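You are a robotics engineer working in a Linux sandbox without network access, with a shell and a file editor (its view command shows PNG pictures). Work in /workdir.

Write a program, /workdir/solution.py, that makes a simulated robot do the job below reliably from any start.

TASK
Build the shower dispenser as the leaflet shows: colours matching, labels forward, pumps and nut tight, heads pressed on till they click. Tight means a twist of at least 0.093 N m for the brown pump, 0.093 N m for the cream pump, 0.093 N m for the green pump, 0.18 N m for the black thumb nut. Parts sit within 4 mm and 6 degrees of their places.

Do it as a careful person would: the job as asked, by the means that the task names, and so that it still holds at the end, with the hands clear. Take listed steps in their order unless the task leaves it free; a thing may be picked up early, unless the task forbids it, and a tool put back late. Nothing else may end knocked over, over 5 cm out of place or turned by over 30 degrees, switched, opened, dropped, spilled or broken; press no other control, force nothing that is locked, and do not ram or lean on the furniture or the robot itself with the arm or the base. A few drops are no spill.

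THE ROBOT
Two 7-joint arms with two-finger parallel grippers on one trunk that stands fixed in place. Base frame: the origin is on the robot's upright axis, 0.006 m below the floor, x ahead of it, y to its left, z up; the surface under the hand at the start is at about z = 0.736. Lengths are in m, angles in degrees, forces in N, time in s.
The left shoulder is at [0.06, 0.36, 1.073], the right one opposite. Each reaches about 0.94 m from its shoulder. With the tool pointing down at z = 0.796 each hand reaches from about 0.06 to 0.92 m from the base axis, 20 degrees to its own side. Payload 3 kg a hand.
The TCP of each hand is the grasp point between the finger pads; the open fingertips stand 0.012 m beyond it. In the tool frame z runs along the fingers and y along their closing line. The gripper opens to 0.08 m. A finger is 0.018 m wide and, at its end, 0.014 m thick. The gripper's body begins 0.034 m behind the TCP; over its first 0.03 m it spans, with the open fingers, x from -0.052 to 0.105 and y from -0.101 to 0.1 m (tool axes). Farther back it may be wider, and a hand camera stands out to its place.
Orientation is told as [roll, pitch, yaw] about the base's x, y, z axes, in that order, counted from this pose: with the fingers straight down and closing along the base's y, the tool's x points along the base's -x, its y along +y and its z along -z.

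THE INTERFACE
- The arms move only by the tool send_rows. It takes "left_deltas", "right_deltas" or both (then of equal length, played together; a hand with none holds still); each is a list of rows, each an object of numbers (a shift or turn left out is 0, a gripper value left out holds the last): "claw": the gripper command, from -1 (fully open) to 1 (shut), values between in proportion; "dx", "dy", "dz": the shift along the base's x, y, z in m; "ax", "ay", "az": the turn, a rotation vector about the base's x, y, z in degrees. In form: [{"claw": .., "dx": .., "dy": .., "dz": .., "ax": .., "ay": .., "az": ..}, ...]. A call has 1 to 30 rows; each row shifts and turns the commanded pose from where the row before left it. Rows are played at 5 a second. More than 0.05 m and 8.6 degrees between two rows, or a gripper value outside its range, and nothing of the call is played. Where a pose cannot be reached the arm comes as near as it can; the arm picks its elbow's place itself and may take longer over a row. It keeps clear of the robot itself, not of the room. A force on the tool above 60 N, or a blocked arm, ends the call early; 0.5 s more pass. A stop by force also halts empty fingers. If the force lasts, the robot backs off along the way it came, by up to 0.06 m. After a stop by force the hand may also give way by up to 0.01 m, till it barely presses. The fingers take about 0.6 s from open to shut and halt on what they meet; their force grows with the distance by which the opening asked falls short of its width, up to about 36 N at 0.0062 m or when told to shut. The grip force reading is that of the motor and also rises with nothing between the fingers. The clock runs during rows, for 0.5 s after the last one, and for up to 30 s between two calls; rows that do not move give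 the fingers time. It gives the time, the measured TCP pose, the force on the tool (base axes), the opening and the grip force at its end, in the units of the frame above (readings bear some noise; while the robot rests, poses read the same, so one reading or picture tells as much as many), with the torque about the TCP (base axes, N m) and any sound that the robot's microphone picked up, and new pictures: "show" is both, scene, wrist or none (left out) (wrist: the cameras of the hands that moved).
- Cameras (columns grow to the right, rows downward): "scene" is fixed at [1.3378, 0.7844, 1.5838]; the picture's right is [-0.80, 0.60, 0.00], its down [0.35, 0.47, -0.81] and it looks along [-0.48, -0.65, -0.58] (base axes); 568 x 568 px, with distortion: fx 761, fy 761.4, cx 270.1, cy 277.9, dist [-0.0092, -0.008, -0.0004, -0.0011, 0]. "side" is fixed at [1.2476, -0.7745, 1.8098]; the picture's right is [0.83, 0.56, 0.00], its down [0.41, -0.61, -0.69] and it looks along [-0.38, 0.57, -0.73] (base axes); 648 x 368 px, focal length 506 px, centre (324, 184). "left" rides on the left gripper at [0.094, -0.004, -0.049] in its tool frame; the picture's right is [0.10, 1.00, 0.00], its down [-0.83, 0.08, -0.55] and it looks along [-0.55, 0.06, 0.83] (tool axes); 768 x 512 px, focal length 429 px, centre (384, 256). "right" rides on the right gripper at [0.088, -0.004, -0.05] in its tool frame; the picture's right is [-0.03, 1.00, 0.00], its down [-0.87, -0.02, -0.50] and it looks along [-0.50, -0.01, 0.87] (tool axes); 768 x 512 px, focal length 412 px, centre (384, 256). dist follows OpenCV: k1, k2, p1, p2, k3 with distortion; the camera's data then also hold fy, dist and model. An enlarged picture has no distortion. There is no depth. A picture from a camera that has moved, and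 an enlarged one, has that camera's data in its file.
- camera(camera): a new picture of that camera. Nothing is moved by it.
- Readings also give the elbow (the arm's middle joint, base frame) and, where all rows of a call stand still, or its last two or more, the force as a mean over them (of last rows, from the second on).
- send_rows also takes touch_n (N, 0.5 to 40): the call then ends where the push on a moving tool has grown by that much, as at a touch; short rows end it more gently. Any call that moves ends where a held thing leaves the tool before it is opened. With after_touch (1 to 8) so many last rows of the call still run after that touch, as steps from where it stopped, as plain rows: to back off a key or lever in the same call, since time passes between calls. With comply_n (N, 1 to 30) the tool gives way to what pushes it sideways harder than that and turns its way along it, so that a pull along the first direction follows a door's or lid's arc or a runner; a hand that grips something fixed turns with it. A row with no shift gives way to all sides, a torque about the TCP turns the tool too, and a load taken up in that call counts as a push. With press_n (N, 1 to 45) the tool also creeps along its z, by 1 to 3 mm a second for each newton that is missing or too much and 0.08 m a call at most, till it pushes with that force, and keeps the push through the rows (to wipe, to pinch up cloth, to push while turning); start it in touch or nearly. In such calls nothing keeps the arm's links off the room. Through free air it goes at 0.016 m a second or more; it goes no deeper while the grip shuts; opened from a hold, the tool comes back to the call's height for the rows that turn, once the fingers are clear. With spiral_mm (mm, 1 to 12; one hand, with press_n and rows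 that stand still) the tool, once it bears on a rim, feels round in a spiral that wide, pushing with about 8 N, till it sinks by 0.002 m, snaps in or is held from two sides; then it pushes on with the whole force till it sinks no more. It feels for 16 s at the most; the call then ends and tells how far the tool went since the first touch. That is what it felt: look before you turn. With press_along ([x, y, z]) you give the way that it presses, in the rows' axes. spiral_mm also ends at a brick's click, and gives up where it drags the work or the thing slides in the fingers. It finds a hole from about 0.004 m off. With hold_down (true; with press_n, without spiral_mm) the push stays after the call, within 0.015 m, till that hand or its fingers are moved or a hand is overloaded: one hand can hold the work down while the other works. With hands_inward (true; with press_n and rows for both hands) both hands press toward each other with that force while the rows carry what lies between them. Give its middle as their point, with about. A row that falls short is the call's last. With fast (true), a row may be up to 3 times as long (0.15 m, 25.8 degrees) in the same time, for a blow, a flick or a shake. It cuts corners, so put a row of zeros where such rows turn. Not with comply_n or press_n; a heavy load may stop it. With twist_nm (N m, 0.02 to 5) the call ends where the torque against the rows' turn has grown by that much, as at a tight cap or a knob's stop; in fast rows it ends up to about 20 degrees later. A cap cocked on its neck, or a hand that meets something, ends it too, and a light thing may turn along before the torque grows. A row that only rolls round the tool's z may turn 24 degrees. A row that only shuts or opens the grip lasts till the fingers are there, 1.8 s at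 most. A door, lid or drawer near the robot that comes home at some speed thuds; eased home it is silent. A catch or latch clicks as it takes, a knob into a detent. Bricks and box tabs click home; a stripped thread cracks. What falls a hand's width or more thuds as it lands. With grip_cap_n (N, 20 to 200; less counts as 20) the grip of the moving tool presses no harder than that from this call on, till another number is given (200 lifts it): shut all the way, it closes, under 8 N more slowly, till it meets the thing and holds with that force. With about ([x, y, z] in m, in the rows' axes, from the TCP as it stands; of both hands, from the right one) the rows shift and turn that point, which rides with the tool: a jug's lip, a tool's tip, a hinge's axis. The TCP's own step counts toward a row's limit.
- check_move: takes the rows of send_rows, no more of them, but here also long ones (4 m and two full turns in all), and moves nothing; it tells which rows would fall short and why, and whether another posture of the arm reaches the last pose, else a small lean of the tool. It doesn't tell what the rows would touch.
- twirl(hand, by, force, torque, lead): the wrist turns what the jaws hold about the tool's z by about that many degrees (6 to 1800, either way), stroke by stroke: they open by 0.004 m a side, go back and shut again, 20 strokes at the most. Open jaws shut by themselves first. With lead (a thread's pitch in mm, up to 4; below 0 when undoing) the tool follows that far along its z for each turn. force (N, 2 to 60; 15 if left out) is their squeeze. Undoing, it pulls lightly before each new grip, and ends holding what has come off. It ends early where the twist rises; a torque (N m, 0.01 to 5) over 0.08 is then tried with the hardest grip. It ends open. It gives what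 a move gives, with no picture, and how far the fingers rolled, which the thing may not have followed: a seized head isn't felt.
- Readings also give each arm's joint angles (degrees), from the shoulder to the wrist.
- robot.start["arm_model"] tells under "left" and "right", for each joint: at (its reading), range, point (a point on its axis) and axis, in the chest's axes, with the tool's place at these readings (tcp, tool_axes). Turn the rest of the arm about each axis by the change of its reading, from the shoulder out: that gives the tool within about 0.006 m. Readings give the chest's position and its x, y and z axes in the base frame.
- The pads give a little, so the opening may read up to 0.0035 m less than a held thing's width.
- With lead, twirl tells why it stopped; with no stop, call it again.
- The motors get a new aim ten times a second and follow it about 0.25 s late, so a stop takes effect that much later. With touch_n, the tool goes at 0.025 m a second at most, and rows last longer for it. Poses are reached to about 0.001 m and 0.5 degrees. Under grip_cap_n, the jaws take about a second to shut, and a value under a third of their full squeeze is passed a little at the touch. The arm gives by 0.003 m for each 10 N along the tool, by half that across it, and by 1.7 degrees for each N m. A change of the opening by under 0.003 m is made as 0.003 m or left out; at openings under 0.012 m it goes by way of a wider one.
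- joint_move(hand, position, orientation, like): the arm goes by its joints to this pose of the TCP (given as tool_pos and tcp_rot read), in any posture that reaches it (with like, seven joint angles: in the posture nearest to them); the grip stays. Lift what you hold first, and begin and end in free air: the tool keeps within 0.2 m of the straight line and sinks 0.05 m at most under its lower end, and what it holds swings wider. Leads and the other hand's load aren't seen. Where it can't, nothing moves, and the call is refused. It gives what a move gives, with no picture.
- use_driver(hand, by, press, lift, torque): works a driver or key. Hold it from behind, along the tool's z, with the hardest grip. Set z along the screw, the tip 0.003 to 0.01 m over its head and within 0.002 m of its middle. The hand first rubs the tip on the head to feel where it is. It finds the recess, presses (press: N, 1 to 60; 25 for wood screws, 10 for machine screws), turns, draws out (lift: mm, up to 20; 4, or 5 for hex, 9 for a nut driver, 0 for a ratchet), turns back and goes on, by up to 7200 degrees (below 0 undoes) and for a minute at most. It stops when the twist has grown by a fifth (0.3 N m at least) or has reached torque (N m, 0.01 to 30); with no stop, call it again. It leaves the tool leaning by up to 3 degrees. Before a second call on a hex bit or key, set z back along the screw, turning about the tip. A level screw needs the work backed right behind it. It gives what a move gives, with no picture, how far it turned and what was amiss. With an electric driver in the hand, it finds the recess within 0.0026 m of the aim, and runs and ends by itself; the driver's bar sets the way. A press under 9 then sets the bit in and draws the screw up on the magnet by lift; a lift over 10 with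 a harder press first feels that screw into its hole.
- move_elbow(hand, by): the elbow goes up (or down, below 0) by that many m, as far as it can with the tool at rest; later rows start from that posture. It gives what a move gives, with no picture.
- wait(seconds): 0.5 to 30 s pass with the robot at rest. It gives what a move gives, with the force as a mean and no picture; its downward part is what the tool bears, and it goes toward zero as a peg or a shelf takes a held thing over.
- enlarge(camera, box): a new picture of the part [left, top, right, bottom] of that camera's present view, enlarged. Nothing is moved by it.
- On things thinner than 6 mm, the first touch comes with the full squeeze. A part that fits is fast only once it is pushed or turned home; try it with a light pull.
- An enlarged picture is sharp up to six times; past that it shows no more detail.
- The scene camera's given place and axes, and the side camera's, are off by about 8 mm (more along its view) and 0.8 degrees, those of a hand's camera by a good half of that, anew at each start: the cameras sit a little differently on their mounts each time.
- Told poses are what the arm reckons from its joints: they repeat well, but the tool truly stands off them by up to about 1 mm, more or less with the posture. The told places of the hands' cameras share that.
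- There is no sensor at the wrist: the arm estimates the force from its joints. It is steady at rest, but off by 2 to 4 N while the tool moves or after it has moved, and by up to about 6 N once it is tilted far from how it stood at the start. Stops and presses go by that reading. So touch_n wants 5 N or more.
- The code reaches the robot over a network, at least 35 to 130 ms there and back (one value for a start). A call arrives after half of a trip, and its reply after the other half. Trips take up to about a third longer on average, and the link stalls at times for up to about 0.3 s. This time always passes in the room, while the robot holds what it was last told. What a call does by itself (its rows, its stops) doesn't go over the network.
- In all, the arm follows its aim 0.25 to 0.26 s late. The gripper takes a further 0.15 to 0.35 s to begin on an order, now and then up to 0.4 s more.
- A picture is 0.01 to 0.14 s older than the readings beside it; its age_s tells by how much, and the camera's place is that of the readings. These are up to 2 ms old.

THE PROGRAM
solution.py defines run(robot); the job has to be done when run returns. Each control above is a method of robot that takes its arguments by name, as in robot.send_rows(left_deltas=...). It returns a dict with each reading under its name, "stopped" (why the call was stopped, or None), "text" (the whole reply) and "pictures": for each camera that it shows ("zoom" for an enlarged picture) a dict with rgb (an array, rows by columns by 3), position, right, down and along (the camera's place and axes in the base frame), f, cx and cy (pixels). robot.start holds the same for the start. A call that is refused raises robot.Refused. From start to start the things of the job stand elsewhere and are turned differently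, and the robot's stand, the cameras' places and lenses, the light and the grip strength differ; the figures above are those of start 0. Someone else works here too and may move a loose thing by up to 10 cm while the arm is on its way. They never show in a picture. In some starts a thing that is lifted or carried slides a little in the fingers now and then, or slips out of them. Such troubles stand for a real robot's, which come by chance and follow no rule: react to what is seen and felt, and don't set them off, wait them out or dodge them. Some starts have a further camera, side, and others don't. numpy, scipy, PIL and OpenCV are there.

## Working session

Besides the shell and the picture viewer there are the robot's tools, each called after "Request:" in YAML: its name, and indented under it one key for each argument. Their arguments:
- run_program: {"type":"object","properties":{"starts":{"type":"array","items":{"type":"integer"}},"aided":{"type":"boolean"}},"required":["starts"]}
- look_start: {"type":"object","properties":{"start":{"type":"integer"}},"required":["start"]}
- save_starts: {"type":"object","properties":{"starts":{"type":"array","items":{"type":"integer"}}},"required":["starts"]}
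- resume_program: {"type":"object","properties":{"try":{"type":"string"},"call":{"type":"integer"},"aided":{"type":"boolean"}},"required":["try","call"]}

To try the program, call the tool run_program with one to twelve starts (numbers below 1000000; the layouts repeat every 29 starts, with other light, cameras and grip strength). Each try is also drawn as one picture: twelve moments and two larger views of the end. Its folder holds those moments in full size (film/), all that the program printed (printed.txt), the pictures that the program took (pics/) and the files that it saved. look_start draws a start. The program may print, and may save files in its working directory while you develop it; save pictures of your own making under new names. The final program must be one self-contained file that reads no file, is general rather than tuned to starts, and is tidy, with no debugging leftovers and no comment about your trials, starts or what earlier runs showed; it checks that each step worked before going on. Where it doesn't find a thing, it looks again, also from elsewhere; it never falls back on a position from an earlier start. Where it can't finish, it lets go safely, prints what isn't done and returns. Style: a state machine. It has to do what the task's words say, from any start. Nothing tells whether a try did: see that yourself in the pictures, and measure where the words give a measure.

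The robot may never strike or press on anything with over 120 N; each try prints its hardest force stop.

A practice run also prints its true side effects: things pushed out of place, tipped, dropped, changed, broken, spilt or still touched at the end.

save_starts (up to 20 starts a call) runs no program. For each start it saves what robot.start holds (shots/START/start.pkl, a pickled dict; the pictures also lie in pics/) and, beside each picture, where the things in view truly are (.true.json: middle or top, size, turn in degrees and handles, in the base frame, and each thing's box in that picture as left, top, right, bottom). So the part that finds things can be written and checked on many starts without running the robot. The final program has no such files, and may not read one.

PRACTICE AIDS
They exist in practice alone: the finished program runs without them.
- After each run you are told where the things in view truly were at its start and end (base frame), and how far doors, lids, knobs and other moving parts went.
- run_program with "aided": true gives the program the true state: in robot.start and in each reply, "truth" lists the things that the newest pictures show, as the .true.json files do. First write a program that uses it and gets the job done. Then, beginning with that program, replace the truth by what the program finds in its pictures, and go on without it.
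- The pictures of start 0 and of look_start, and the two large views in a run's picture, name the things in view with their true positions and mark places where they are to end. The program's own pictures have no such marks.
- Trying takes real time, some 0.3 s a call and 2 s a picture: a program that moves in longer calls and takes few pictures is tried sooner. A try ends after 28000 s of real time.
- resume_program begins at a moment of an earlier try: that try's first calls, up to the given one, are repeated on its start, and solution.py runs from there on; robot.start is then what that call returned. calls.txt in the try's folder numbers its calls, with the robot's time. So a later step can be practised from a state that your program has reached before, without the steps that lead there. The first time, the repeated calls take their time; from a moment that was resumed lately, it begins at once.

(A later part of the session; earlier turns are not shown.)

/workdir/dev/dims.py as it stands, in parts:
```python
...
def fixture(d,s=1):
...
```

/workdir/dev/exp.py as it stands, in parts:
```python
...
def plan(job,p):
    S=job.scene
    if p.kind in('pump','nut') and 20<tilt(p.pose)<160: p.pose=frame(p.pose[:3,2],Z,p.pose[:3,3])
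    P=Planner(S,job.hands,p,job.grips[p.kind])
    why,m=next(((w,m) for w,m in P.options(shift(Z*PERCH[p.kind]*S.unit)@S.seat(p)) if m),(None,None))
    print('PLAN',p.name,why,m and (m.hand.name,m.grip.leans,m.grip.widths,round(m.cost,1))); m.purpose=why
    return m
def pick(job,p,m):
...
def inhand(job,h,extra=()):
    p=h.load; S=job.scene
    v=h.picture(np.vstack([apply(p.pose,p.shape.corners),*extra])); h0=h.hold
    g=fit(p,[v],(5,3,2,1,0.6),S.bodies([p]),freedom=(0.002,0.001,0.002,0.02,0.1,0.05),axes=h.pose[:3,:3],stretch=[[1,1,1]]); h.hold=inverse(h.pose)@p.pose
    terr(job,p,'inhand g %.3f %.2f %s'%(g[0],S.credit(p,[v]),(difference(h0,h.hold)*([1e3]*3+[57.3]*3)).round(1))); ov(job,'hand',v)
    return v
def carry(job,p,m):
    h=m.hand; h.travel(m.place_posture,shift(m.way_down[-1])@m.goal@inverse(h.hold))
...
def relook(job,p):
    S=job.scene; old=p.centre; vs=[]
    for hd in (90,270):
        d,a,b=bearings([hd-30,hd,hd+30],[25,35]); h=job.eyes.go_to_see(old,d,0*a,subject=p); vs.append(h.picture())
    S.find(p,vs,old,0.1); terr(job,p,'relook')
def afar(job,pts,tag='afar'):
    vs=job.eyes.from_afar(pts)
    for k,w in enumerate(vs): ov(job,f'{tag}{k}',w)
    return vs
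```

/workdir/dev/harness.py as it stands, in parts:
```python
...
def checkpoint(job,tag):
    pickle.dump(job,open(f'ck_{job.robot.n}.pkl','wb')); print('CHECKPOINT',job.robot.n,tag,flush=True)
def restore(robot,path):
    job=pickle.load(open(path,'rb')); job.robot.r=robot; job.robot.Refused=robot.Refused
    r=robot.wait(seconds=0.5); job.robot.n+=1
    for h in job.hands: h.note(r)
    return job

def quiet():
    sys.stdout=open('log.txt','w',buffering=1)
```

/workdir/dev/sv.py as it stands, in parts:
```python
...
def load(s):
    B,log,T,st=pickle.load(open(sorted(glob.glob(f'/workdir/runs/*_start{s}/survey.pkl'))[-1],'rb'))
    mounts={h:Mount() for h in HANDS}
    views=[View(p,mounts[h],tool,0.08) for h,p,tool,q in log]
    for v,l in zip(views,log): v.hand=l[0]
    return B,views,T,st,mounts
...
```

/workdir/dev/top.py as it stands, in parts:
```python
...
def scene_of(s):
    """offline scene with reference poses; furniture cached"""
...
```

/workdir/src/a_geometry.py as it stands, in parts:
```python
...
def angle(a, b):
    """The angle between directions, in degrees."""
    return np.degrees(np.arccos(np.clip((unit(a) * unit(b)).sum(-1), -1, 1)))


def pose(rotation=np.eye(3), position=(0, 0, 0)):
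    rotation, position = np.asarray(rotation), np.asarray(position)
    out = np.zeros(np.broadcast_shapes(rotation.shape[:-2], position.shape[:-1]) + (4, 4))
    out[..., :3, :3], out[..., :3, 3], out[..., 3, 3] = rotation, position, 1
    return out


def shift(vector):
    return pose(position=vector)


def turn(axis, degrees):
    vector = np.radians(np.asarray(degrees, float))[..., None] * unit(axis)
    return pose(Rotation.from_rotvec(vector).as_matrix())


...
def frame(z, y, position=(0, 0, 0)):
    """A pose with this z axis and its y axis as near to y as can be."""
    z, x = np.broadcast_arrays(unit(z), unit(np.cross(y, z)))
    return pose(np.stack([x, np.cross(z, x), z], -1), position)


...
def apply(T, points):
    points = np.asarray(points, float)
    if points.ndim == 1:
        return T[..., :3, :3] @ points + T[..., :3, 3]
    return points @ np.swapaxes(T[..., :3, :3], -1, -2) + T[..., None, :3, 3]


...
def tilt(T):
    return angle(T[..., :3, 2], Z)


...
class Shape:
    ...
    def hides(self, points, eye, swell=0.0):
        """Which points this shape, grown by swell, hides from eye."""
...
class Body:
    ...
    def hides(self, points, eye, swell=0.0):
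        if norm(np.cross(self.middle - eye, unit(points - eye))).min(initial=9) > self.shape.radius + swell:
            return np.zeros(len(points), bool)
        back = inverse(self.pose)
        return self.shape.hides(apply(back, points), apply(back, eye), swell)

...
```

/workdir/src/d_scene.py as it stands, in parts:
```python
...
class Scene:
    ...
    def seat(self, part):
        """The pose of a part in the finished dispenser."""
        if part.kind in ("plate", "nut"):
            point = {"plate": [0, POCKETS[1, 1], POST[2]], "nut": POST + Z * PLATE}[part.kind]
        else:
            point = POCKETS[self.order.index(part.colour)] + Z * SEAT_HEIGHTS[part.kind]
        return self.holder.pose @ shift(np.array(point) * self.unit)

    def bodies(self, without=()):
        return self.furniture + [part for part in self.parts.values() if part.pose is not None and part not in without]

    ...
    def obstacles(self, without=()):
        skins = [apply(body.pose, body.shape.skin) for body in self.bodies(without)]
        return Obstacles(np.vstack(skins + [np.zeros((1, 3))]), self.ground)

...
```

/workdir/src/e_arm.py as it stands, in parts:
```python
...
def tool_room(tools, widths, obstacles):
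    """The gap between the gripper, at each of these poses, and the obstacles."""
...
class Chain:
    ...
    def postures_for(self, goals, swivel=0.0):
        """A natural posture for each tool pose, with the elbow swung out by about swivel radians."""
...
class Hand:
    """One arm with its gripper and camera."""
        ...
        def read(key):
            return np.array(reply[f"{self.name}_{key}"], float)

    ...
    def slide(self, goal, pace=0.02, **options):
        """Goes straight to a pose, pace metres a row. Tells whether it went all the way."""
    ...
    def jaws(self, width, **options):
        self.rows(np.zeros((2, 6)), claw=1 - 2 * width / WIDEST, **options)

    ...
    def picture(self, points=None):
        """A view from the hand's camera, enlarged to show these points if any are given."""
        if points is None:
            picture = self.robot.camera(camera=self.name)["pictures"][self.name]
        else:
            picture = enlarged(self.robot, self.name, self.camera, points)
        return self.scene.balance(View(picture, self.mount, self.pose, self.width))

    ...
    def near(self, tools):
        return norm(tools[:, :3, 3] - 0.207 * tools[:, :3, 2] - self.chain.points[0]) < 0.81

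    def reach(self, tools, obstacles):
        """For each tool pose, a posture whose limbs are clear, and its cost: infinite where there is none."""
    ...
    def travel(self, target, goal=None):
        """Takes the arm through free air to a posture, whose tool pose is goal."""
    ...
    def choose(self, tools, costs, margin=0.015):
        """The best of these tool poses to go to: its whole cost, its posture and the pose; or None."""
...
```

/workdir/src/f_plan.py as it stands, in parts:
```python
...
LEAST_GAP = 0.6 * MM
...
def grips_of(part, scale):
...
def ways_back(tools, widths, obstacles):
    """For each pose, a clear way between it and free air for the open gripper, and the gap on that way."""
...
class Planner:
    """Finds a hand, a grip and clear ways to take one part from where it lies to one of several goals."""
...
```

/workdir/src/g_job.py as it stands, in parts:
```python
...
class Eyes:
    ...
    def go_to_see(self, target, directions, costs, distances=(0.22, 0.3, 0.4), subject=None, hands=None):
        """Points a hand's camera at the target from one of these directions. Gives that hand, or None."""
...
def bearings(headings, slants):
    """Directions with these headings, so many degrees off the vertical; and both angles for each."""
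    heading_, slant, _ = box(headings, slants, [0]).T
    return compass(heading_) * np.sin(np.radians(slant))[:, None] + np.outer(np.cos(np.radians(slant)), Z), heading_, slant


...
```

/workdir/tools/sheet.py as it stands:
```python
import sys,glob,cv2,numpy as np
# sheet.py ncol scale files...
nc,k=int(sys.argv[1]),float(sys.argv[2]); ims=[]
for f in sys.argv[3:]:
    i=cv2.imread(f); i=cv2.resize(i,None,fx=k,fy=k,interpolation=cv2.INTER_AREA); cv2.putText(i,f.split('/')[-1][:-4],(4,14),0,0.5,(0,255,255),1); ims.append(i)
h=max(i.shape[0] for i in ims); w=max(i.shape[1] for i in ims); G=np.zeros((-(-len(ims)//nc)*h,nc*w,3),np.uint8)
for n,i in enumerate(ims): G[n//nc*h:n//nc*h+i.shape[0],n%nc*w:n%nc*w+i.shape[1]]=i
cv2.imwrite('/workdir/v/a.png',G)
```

View /workdir/v/a.png

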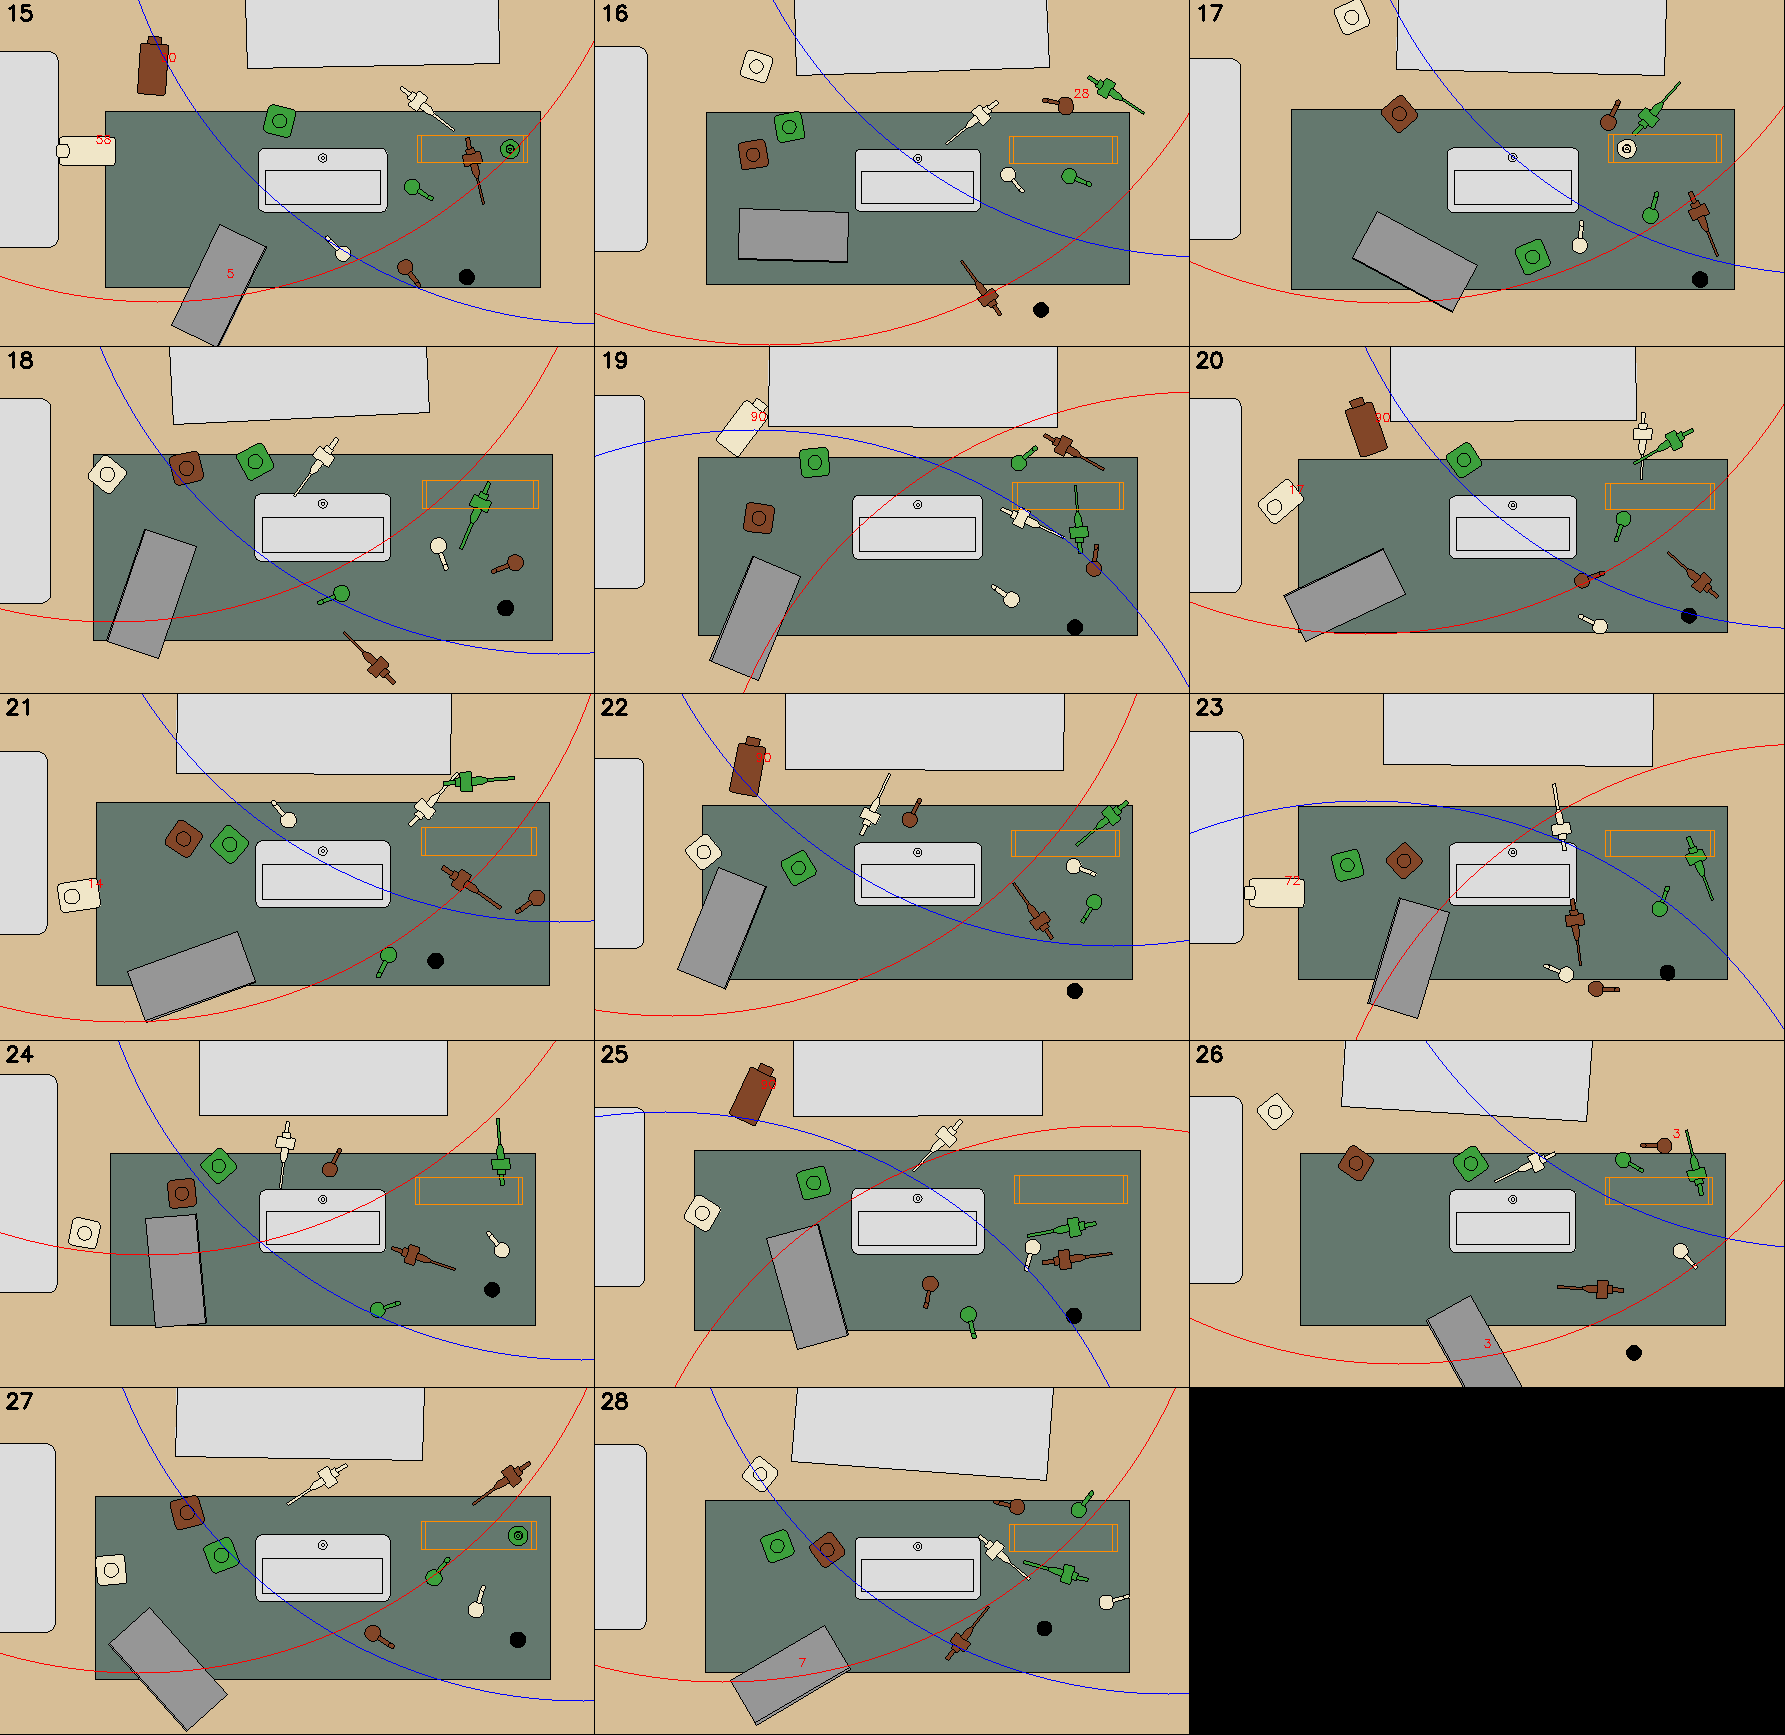

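```bash
cd /workdir/dev && cat > t13.py <<'E'
from top import *
from f_plan import *
class Rb: pass
def setup(s):
    S,st=scene_of(s); rb=Rb(); rb.start=st; H=[Hand(rb,h,S) for h in HANDS]; H[0].other,H[1].other=H[::-1]
    return S,H
if __name__=='__main__':
  for a in sys.argv[1:]:
    s,c,k=a.split(','); S,H=setup(int(s)); p=S.parts[k,c]
    if k in('pump','nut') and 20<tilt(p.pose)<160: p.pose=frame(p.pose[:3,2],Z,p.pose[:3,3])
    G=grips_of(p,S.unit); O=S.obstacles([p]); o=[len(G.costs)]
    G=G[angle((p.pose@G.poses)[:,:3,2],-Z)<72]; o.append(len(G.costs))
    r=tool_room(p.pose@G.poses,G.widths+5*MM,O); G=G[r>LEAST_GAP]; o.append(len(G.costs))
    w,r=ways_back(p.pose@G.poses,G.widths+5*MM,S.obstacles()); G=G[r>LEAST_GAP]; o.append(len(G.costs))
    T=p.pose@G.poses
    for h in H: o.append((int(h.near(T).sum()),int(h.chain.postures_for(T)[1].sum()) if len(T) else 0,int(np.isfinite(h.reach(T,O)[1]).sum())))
    P=Planner(S,H,p,grips_of(p,S.unit))
    print(a,o,'exits',len(P.exits),'picks',len(P.picks),sorted({float(m.grip.leans) for m in P.picks}))
E
OPENBLAS_NUM_THREADS=1 python t13.py 28,steel,plate 0,steel,plate 1,steel,plate 13,steel,plate 28,cream,pump 28,green,pump 1,brown,pump 3,brown,pump 17,green,pump 17,brown,head
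```

```text
28,steel,plate [498, 498, 467, 464, (0, 0, 0), (0, 0, 0)] exits 10 picks 0 []
0,steel,plate [566, 566, 422, 414, (0, 0, 0), (50, 2, 0)] exits 10 picks 0 []
1,steel,plate [552, 552, 496, 476, (11, 3, 0), (44, 30, 9)] exits 10 picks 9 [15.0, 20.0, 35.0, 40.0]
13,steel,plate [513, 513, 466, 462, (0, 0, 0), (134, 123, 76)] exits 10 picks 76 [-30.0, -25.0, -20.0, -15.0, -10.0, -5.0, 0.0, 5.0, 10.0, 15.0, 20.0, 25.0, 30.0]
28,cream,pump [7360, 2426, 9, 9, (9, 9, 7), (9, 9, 1)] exits 10 picks 3 [-90.0, -70.0]
28,green,pump [7360, 2426, 0, 0, (0, 0, 0), (0, 0, 0)] exits 10 picks 0 []
1,brown,pump [7518, 2487, 90, 88, (88, 77, 78), (86, 86, 9)] exits 8 picks 61 [-120.0, -110.0, -100.0, -90.0, -80.0, 90.0, 100.0, 110.0, 120.0]
3,brown,pump [7932, 2677, 13, 13, (0, 0, 0), (2, 2, 1)] exits 9 picks 0 []
17,green,pump [7852, 2579, 0, 0, (0, 0, 0), (0, 0, 0)] exits 10 picks 0 []
17,brown,head [4644, 1790, 12, 12, (12, 12, 9), (12, 12, 0)] exits 10 picks 9 [10.0, 20.0, 30.0]
```

```bash
cd /workdir && cat > solution.py <<'E'
import sys; sys.path[:0]=['/workdir/src','/workdir/dev']
from exp import *
def run(robot):
    quiet(); job=restore(robot,'/workdir/runs/013_start28/ck_157.pkl'); job.robot.n=173; S=job.scene
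    p=S.parts['pump','brown']; h=job.move.hand; h.load=None; p.pose=S.seat(p); h.slide(shift(0.06*Z)@h.pose)
    p=S.parts['plate','steel']; relook(job,p); h=job.hands[1]
    pt=apply(p.pose,np.array([0,30,2])*S.unit)
    h.jaws(0.0)
    tools=shift(pt+Z*0.03)@turn(Z,np.arange(0,360,15))@turn(Y,0)@pose(TOOL_DOWN)
    c=h.choose(tools,np.zeros(len(tools)),0.005); print(c and c[0]); h.travel(*c[1:])
    h.slide(shift(-Z*0.03)@h.pose,0.005,touch_n=6)
    d=S.fixture.pose[:3,:3]@[-0.02,0.085,0]
    h.slide(shift(d)@h.pose,0.008,press_n=8); h.slide(shift(Z*0.06)@h.pose)
    p.pose=shift(d)@p.pose; relook(job,p)
    checkpoint(job,'dragged')
    m=plan(job,p); h=m.hand; print(m.grip.poses[:3,3]/S.unit); pick(job,p,m); carry(job,p,m); v=inhand(job,h); afar(job,apply(p.pose,p.shape.corners))
    r=job.robot.wait(seconds=1); print(r[h.name+'_mean force'])
    job.move=m; checkpoint(job,'plate above')
E
```

```text
(no output)
```

Request:
resume_program:
  try: "013_start28"
  call: 172
  aided: true

```text
start 28: the program crashed; ended at 326 s after 2 calls; force stops 0; side effects: none; picture: runs/015_start28/film.png
truly, at the start (base frame, m): brown dispenser bottle middle [0.641, -0.174, 0.786], turned -52.0 degrees; cream dispenser bottle middle [0.523, -0.285, 0.777], turned 54.0 degrees; green dispenser bottle middle [0.638, -0.255, 0.786], turned -67.0 degrees; lock plate middle [0.845, -0.228, 0.748], turned 122.0 degrees; brown pump middle [0.769, 0.056, 0.755], turned 144.0 degrees; cream pump middle [0.646, 0.111, 0.755], turned 50.0 degrees; green pump middle [0.665, 0.196, 0.755], turned -104.0 degrees; black thumb nut middle [0.758, 0.179, 0.748], turned 142.0 degrees; brown pump head middle [0.56, 0.117, 0.75], turned -11.0 degrees; cream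 pump head middle [0.709, 0.29, 0.75], turned -162.0 degrees; green pump head middle [0.555, 0.237, 0.75], turned -126.0 degrees; dispenser holder middle [0.667, -0.027, 0.8], turned 92.0 degrees; shower dispenser leaflet middle [0.419, -0.026, 0.862], turned 87.0 degrees; dispenser work board middle [0.696, -0.026, 0.77], turned 92.0 degrees; blue pyjama top middle [0.642, -0.586, 0.768], its own corners (two of the hem, then the upper outer ends) [[0.635, -0.507, 0.738], [0.645, -0.579, 0.737], [0.545, -0.638, 0.737], [0.717, -0.529, 0.737]], the middle of its top edge [0.621, -0.671, 0.741], 21% lying open
truly, at the end (base frame, m): brown dispenser bottle middle [0.679, -0.088, 0.793], turned 93.0 degrees; cream dispenser bottle middle [0.677, -0.027, 0.793], turned 91.0 degrees; green dispenser bottle middle [0.676, 0.033, 0.793], turned 92.0 degrees; lock plate middle [0.845, -0.228, 0.748], turned 122.0 degrees; brown pump middle [0.679, -0.088, 0.816], turned -174.0 degrees; cream pump middle [0.65, 0.109, 0.754], turned -28.0 degrees; green pump middle [0.669, 0.194, 0.754], turned -26.0 degrees; black thumb nut middle [0.758, 0.179, 0.748], turned 142.0 degrees; cream pump head middle [0.709, 0.29, 0.75], turned -162.0 degrees; dispenser holder middle [0.667, -0.027, 0.8], turned 92.0 degrees; dispenser work board middle [0.696, -0.027, 0.77], turned 92.0 degrees; shower dispenser leaflet middle [0.419, -0.026, 0.862], turned 87.0 degrees
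Traceback (most recent call last):
  File "solution.py", line 6, in run
    p=S.parts['plate','steel']; relook(job,p); h=job.hands[1]
                                ~~~~~~^^^^^^^
  File "/workdir/dev/exp.py", line 51, in relook
    d,a,b=bearings([hd-30,hd,hd+30],[25,35]); h=job.eyes.go_to_see(old,d,0*a,subject=p); vs.append(h.picture())
                                                                                                   ^^^^^^^^^
AttributeError: 'NoneType' object has no attribute 'picture'
```

```bash
cd /workdir; cut -c1-230 runs/015_start28/log.txt; python tools/sheet.py 3 0.7 runs/015_start28/ov/*
```

```text
   #174 l send_ [0.0, 0.0, 60.0]  z 0.9012 F [1.6, 0.3, -1.1] Tz 0.03 w 45.0 g 0.0  | [ WARN:0@0.007] global loadsave.cpp:275 findDecoder imread_('runs/015_start28/ov/*'): can't open/read file: check file path/integrity
Traceback (most recent call last):
  File "/workdir/tools/sheet.py", line 5, in <module>
    i=cv2.imread(f); i=cv2.resize(i,None,fx=k,fy=k,interpolation=cv2.INTER_AREA); cv2.putText(i,f.split('/')[-1][:-4],(4,14),0,0.5,(0,255,255),1); ims.append(i)
                       ~~~~~~~~~~^^^^^^^^^^^^^^^^^^^^^^^^^^^^^^^^^^^^^^^^^^^^^^^
cv2.error: OpenCV(4.12.0) /io/opencv/modules/imgproc/src/resize.cpp:4208: error: (-215:Assertion failed) !ssize.empty() in function 'resize'
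```

View /workdir/v/a.png

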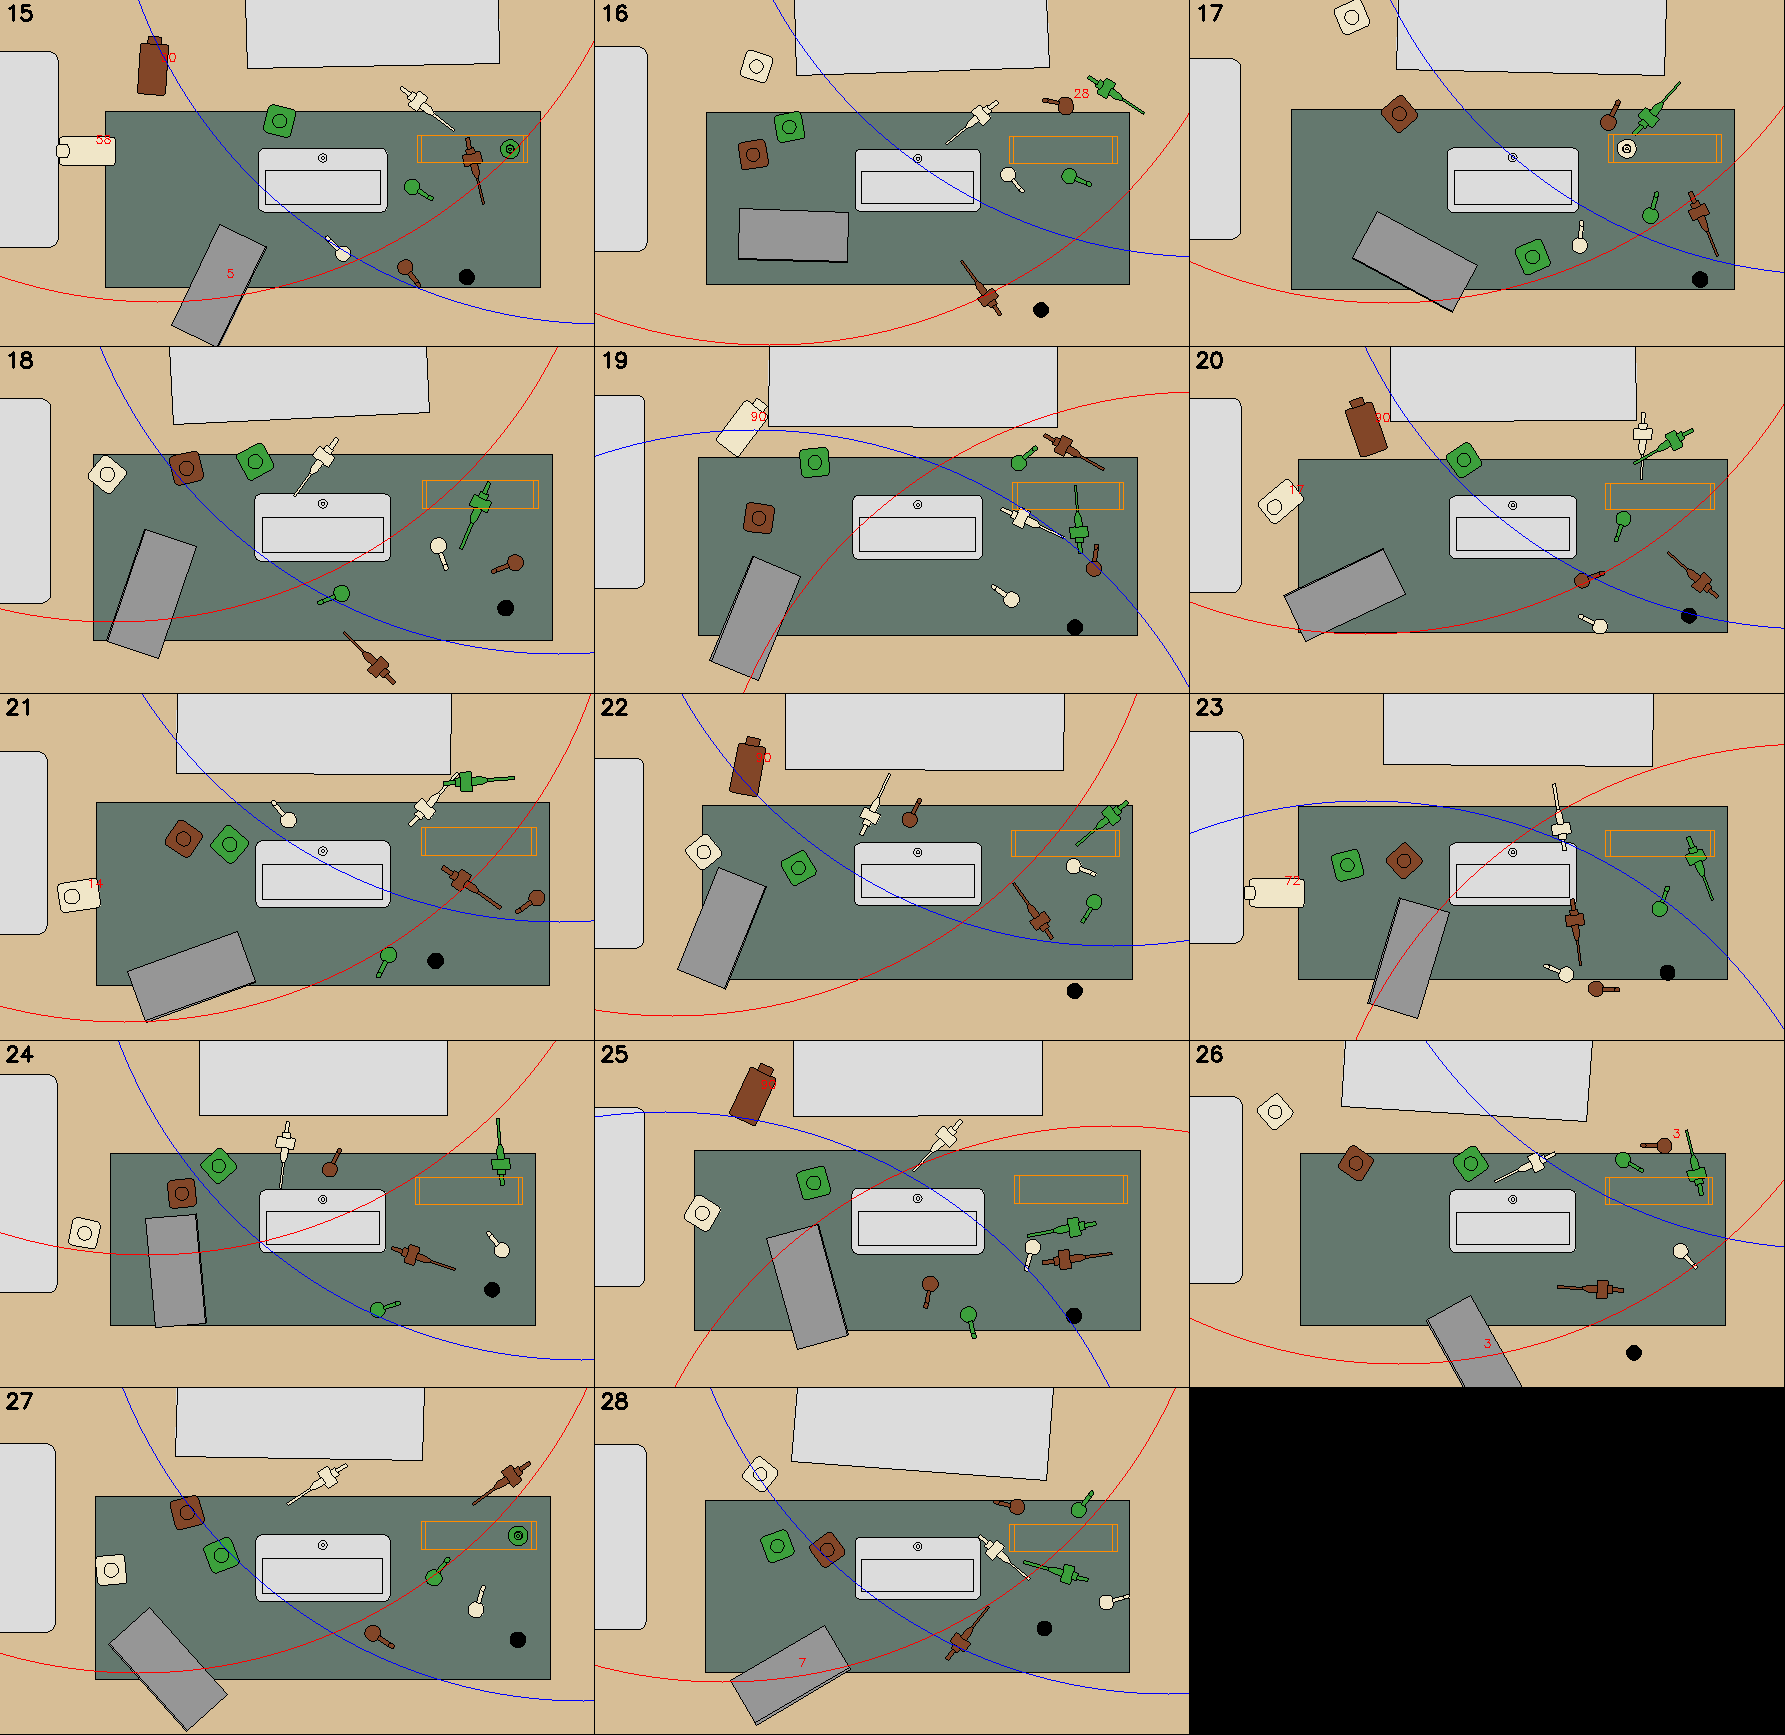

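```bash
cd /workdir && python - <<'E'
p='dev/exp.py'; s=open(p).read()
s=s.replace('''    for hd in (90,270):
        d,a,b=bearings([hd-30,hd,hd+30],[25,35]); h=job.eyes.go_to_see(old,d,0*a,subject=p); vs.append(h.picture())
''','''    d,a,b=bearings(range(0,360,30),[15,30,45]); c=0*a
    for k in range(2):
        h=job.eyes.go_to_see(old,d,c,subject=p); vs.append(h.picture()); c=c+3*np.exp(-(angle(d,vs[-1].eye-old)/40)**2)
''')
open(p,'w').write(s)
E
sed -i 's/^import sys,glob,cv2,numpy as np/import sys,glob,cv2,os,numpy as np\nif os.path.exists("\/workdir\/v\/a.png"): os.remove("\/workdir\/v\/a.png")/' tools/sheet.py
```

```text
(no output)
```

Request:
resume_program:
  try: "013_start28"
  call: 172
  aided: true

```text
start 28: the program crashed; ended at 326 s after 2 calls; force stops 0; side effects: none; picture: runs/016_start28/film.png
truly, at the start (base frame, m): brown dispenser bottle middle [0.641, -0.174, 0.786], turned -52.0 degrees; cream dispenser bottle middle [0.523, -0.285, 0.777], turned 54.0 degrees; green dispenser bottle middle [0.638, -0.255, 0.786], turned -67.0 degrees; lock plate middle [0.845, -0.228, 0.748], turned 122.0 degrees; brown pump middle [0.769, 0.056, 0.755], turned 144.0 degrees; cream pump middle [0.646, 0.111, 0.755], turned 50.0 degrees; green pump middle [0.665, 0.196, 0.755], turned -104.0 degrees; black thumb nut middle [0.758, 0.179, 0.748], turned 142.0 degrees; brown pump head middle [0.56, 0.117, 0.75], turned -11.0 degrees; cream pump head middle [0.709, 0.29, 0.75], turned -162.0 degrees; green pump head middle [0.555, 0.237, 0.75], turned -126.0 degrees; dispenser holder middle [0.667, -0.027, 0.8], turned 92.0 degrees; shower dispenser leaflet middle [0.419, -0.026, 0.862], turned 87.0 degrees;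 dispenser work board middle [0.696, -0.026, 0.77], turned 92.0 degrees; blue pyjama top middle [0.642, -0.586, 0.768], its own corners (two of the hem, then the upper outer ends) [[0.635, -0.507, 0.738], [0.645, -0.579, 0.737], [0.545, -0.638, 0.737], [0.717, -0.529, 0.737]], the middle of its top edge [0.621, -0.671, 0.741], 21% lying open
truly, at the end (base frame, m): brown dispenser bottle middle [0.679, -0.088, 0.793], turned 93.0 degrees; cream dispenser bottle middle [0.677, -0.027, 0.793], turned 91.0 degrees; green dispenser bottle middle [0.676, 0.033, 0.793], turned 92.0 degrees; lock plate middle [0.845, -0.228, 0.748], turned 122.0 degrees; brown pump middle [0.679, -0.088, 0.816], turned -174.0 degrees; cream pump middle [0.65, 0.109, 0.754], turned -28.0 degrees; green pump middle [0.669, 0.194, 0.754], turned -26.0 degrees; black thumb nut middle [0.758, 0.179, 0.748], turned 142.0 degrees; cream pump head middle [0.709, 0.29, 0.75], turned -162.0 degrees; dispenser holder middle [0.667, -0.027, 0.8], turned 92.0 degrees; dispenser work board middle [0.696, -0.027, 0.77], turned 92.0 degrees; shower dispenser leaflet middle [0.419, -0.026, 0.862], turned 87.0 degrees
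Traceback (most recent call last):
  File "solution.py", line 6, in run
    p=S.parts['plate','steel']; relook(job,p); h=job.hands[1]
                                ~~~~~~^^^^^^^
  File "/workdir/dev/exp.py", line 52, in relook
    h=job.eyes.go_to_see(old,d,c,subject=p); vs.append(h.picture()); c=c+3*np.exp(-(angle(d,vs[-1].eye-old)/40)**2)
                                                       ^^^^^^^^^
AttributeError: 'NoneType' object has no attribute 'picture'
```

```bash
cd /workdir; cut -c1-230 runs/016_start28/log.txt; python tools/sheet.py 3 0.6 runs/016_start28/ov/*
```

```text
   #174 l send_ [0.0, 0.0, 60.0]  z 0.9012 F [1.6, 0.3, -1.1] Tz 0.03 w 45.0 g 0.0  | [ WARN:0@0.006] global loadsave.cpp:275 findDecoder imread_('runs/016_start28/ov/*'): can't open/read file: check file path/integrity
Traceback (most recent call last):
  File "/workdir/tools/sheet.py", line 6, in <module>
    i=cv2.imread(f); i=cv2.resize(i,None,fx=k,fy=k,interpolation=cv2.INTER_AREA); cv2.putText(i,f.split('/')[-1][:-4],(4,14),0,0.5,(0,255,255),1); ims.append(i)
                       ~~~~~~~~~~^^^^^^^^^^^^^^^^^^^^^^^^^^^^^^^^^^^^^^^^^^^^^^^
cv2.error: OpenCV(4.12.0) /io/opencv/modules/imgproc/src/resize.cpp:4208: error: (-215:Assertion failed) !ssize.empty() in function 'resize'
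```

```bash
cd /workdir/dev && OPENBLAS_NUM_THREADS=1 python - <<'E'
from exp import *
job=pickle.load(open('/workdir/runs/013_start28/ck_157.pkl','rb')); S=job.scene
p=S.parts['plate','steel']; print(p.pose.round(3),p.centre, p.core)
d,a,b=bearings(range(0,360,30),[15,30,45]); t=p.centre
eyes=(t+np.multiply.outer((0.22,0.3,0.4),d)).reshape(-1,3)
for body in S.bodies([p]): print(getattr(body,'name',''),sum(body.hides(t[None],e,3*MM)[0] for e in eyes),end='; ')
E
```

```text
[[-0.531 -0.839  0.12   0.86 ]
 [ 0.846 -0.533  0.016 -0.218]
 [ 0.051  0.11   0.993  0.739]
 [ 0.     0.     0.     1.   ]] [ 0.84377169 -0.22865481  0.74215645] [0.         0.01908867 0.00098395]
 108;  0;  0;  0; brown bottle 0; cream bottle 0; green bottle 0; brown pump 0; cream pump 0; green pump 0; black nut 0; brown head 0; cream head 0; green head 0; 
```

```bash
cd /workdir && sed -i 's/h=job.eyes.go_to_see(old,d,c,subject=p)/h=job.eyes.go_to_see(old+0.008*Z,d,c,subject=p)/' dev/exp.py
```

```text
(no output)
```

Request:
resume_program:
  try: "013_start28"
  call: 172
  aided: true

```text
start 28: the program ran to its end; ended at 379 s after 35 calls; force stops 0; side effects: shower set lock is still touched; picture: runs/017_start28/film.png
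truly, at the start (base frame, m): brown dispenser bottle middle [0.641, -0.174, 0.786], turned -52.0 degrees; cream dispenser bottle middle [0.523, -0.285, 0.777], turned 54.0 degrees; green dispenser bottle middle [0.638, -0.255, 0.786], turned -67.0 degrees; lock plate middle [0.845, -0.228, 0.748], turned 122.0 degrees; brown pump middle [0.769, 0.056, 0.755], turned 144.0 degrees; cream pump middle [0.646, 0.111, 0.755], turned 50.0 degrees; green pump middle [0.665, 0.196, 0.755], turned -104.0 degrees; black thumb nut middle [0.758, 0.179, 0.748], turned 142.0 degrees; brown pump head middle [0.56, 0.117, 0.75], turned -11.0 degrees; cream pump head middle [0.709, 0.29, 0.75], turned -162.0 degrees; green pump head middle [0.555, 0.237, 0.75], turned -126.0 degrees; dispenser holder middle [0.667, -0.027, 0.8], turned 92.0 degrees; shower dispenser leaflet middle [0.419, -0.026, 0.862], turned 87.0 degrees; dispenser work board middle [0.696, -0.026, 0.77], turned 92.0 degrees; blue pyjama top middle [0.642, -0.586, 0.768], its own corners (two of the hem, then the upper outer ends) [[0.635, -0.507, 0.738], [0.645, -0.579, 0.737], [0.545, -0.638, 0.737], [0.717, -0.529, 0.737]], the middle of its top edge [0.621, -0.671, 0.741], 21% lying open
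truly, at the end (base frame, m): brown dispenser bottle middle [0.679, -0.088, 0.793], turned 93.0 degrees; cream dispenser bottle middle [0.677, -0.027, 0.793], turned 91.0 degrees; green dispenser bottle middle [0.676, 0.033, 0.793], turned 92.0 degrees; lock plate middle [0.66, -0.028, 0.893], turned 91.0 degrees; brown pump middle [0.679, -0.088, 0.816], turned -174.0 degrees; cream pump middle [0.65, 0.109, 0.754], turned -28.0 degrees; green pump middle [0.669, 0.194, 0.754], turned -26.0 degrees; black thumb nut middle [0.758, 0.179, 0.748], turned 142.0 degrees; cream pump head middle [0.709, 0.29, 0.75], turned -162.0 degrees; dispenser holder middle [0.667, -0.027, 0.8], turned 92.0 degrees; dispenser work board middle [0.696, -0.027, 0.77], turned 92.0 degrees; shower dispenser leaflet middle [0.419, -0.026, 0.862], turned 87.0 degrees
```

```bash
cd /workdir; cut -c1-230 runs/017_start28/log.txt; python tools/sheet.py 3 0.6 runs/017_start28/ov/*
```

```text
   #174 l send_ [0.0, 0.0, 60.0]  z 0.9012 F [1.6, 0.3, -1.1] Tz 0.03 w 45.0 g 0.0  | 
relook steel plate err [-1.1  1.1 -0.1] yaw -0.8 tilt 6.5 6 true origin [-209.  -193.3   -0.5]
   #183 r send_  {w: 0.0} z 0.8717 F [0.6, 1.1, 0.8] Tz -0.03 w 0.0 g 26.9  | 
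0.25941141210850016
   #185 r send_ [0.0, 0.0, -30.0] {touch_n: 6} z 0.7553 F [-0.5, 0.5, 1.7] Tz -0.03 w 0.0 g 26.8 STOP row 6: touch | 
   #186 r send_ [-84.4, -22.4, -0.0] {press_n: 8} z 0.7556 F [1.7, 2.3, 9.5] Tz 0.06 w 0.0 g 26.3  | 
   #187 r send_ [0.0, 0.0, 60.0]  z 0.8095 F [-0.1, 0.9, -0.9] Tz -0.06 w 0.0 g 26.1  | 
relook steel plate err [-0.3  0.1 -1.5] yaw 0.3 tilt 1.6 0 true origin [-228.  -108.4   -0.5]
CHECKPOINT 192 dragged
PLAN steel plate seat ('right', 0.0, 0.0019679038613290983, 0.7)
[  0.         -22.2         18.34892943]
   #195 r send_  {w: 14.0} z 0.8074 F [-0.9, 0.1, -0.2] Tz -0.1 w 14.0 g 0.1  | 
before steel plate err [-0.3  0.1 -1.5] yaw 0.3 tilt 1.6 0 true origin [-228.  -108.4   -0.5]
hover 0.88 steel plate err [-0.4 -0.1 -1.4] yaw 0.3 tilt 1.7 0 true origin [-228.  -108.4   -0.5]
   #197 r send_ [0.5, -1.5, -50.4] {touch_n: 10} z 0.7570 F [0.5, -0.4, 0.6] Tz -0.15 w 14.0 g 0.0  | 
   #198 r send_  {w: 0.0} z 0.7568 F [0.0, -0.7, 1.6] Tz -0.18 w 2.4 g 33.4  | 
   #199 r send_ [0.0, 0.0, 10.0]  z 0.7655 F [0.3, -0.5, -3.0] Tz -0.21 w 2.4 g 34.7  | 
   #200 r send_ [0.2, 0.4, 51.3]  z 0.8175 F [-0.3, 0.1, -2.2] Tz -0.02 w 2.4 g 34.1  | 
inhand g 1.013 0.78 [-0.9 -0.1 -1.3  0.6 -1.6 -0.3] steel plate err [-1.   0.6 -0.4] yaw 0.6 tilt 0.1 0 true origin [-228.  -108.4   61.4]
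inhand g 0.997 0.87 [ 1.2 -0.6  2.6  0.  -0.2  0.5] steel plate err [ 0.2 -0.7  0.5] yaw -0.4 tilt 0.2 0 true origin [ -0.5 -11.2 146.8]
[-0.29, -0.66, -1.29]
CHECKPOINT 207 plate above
```

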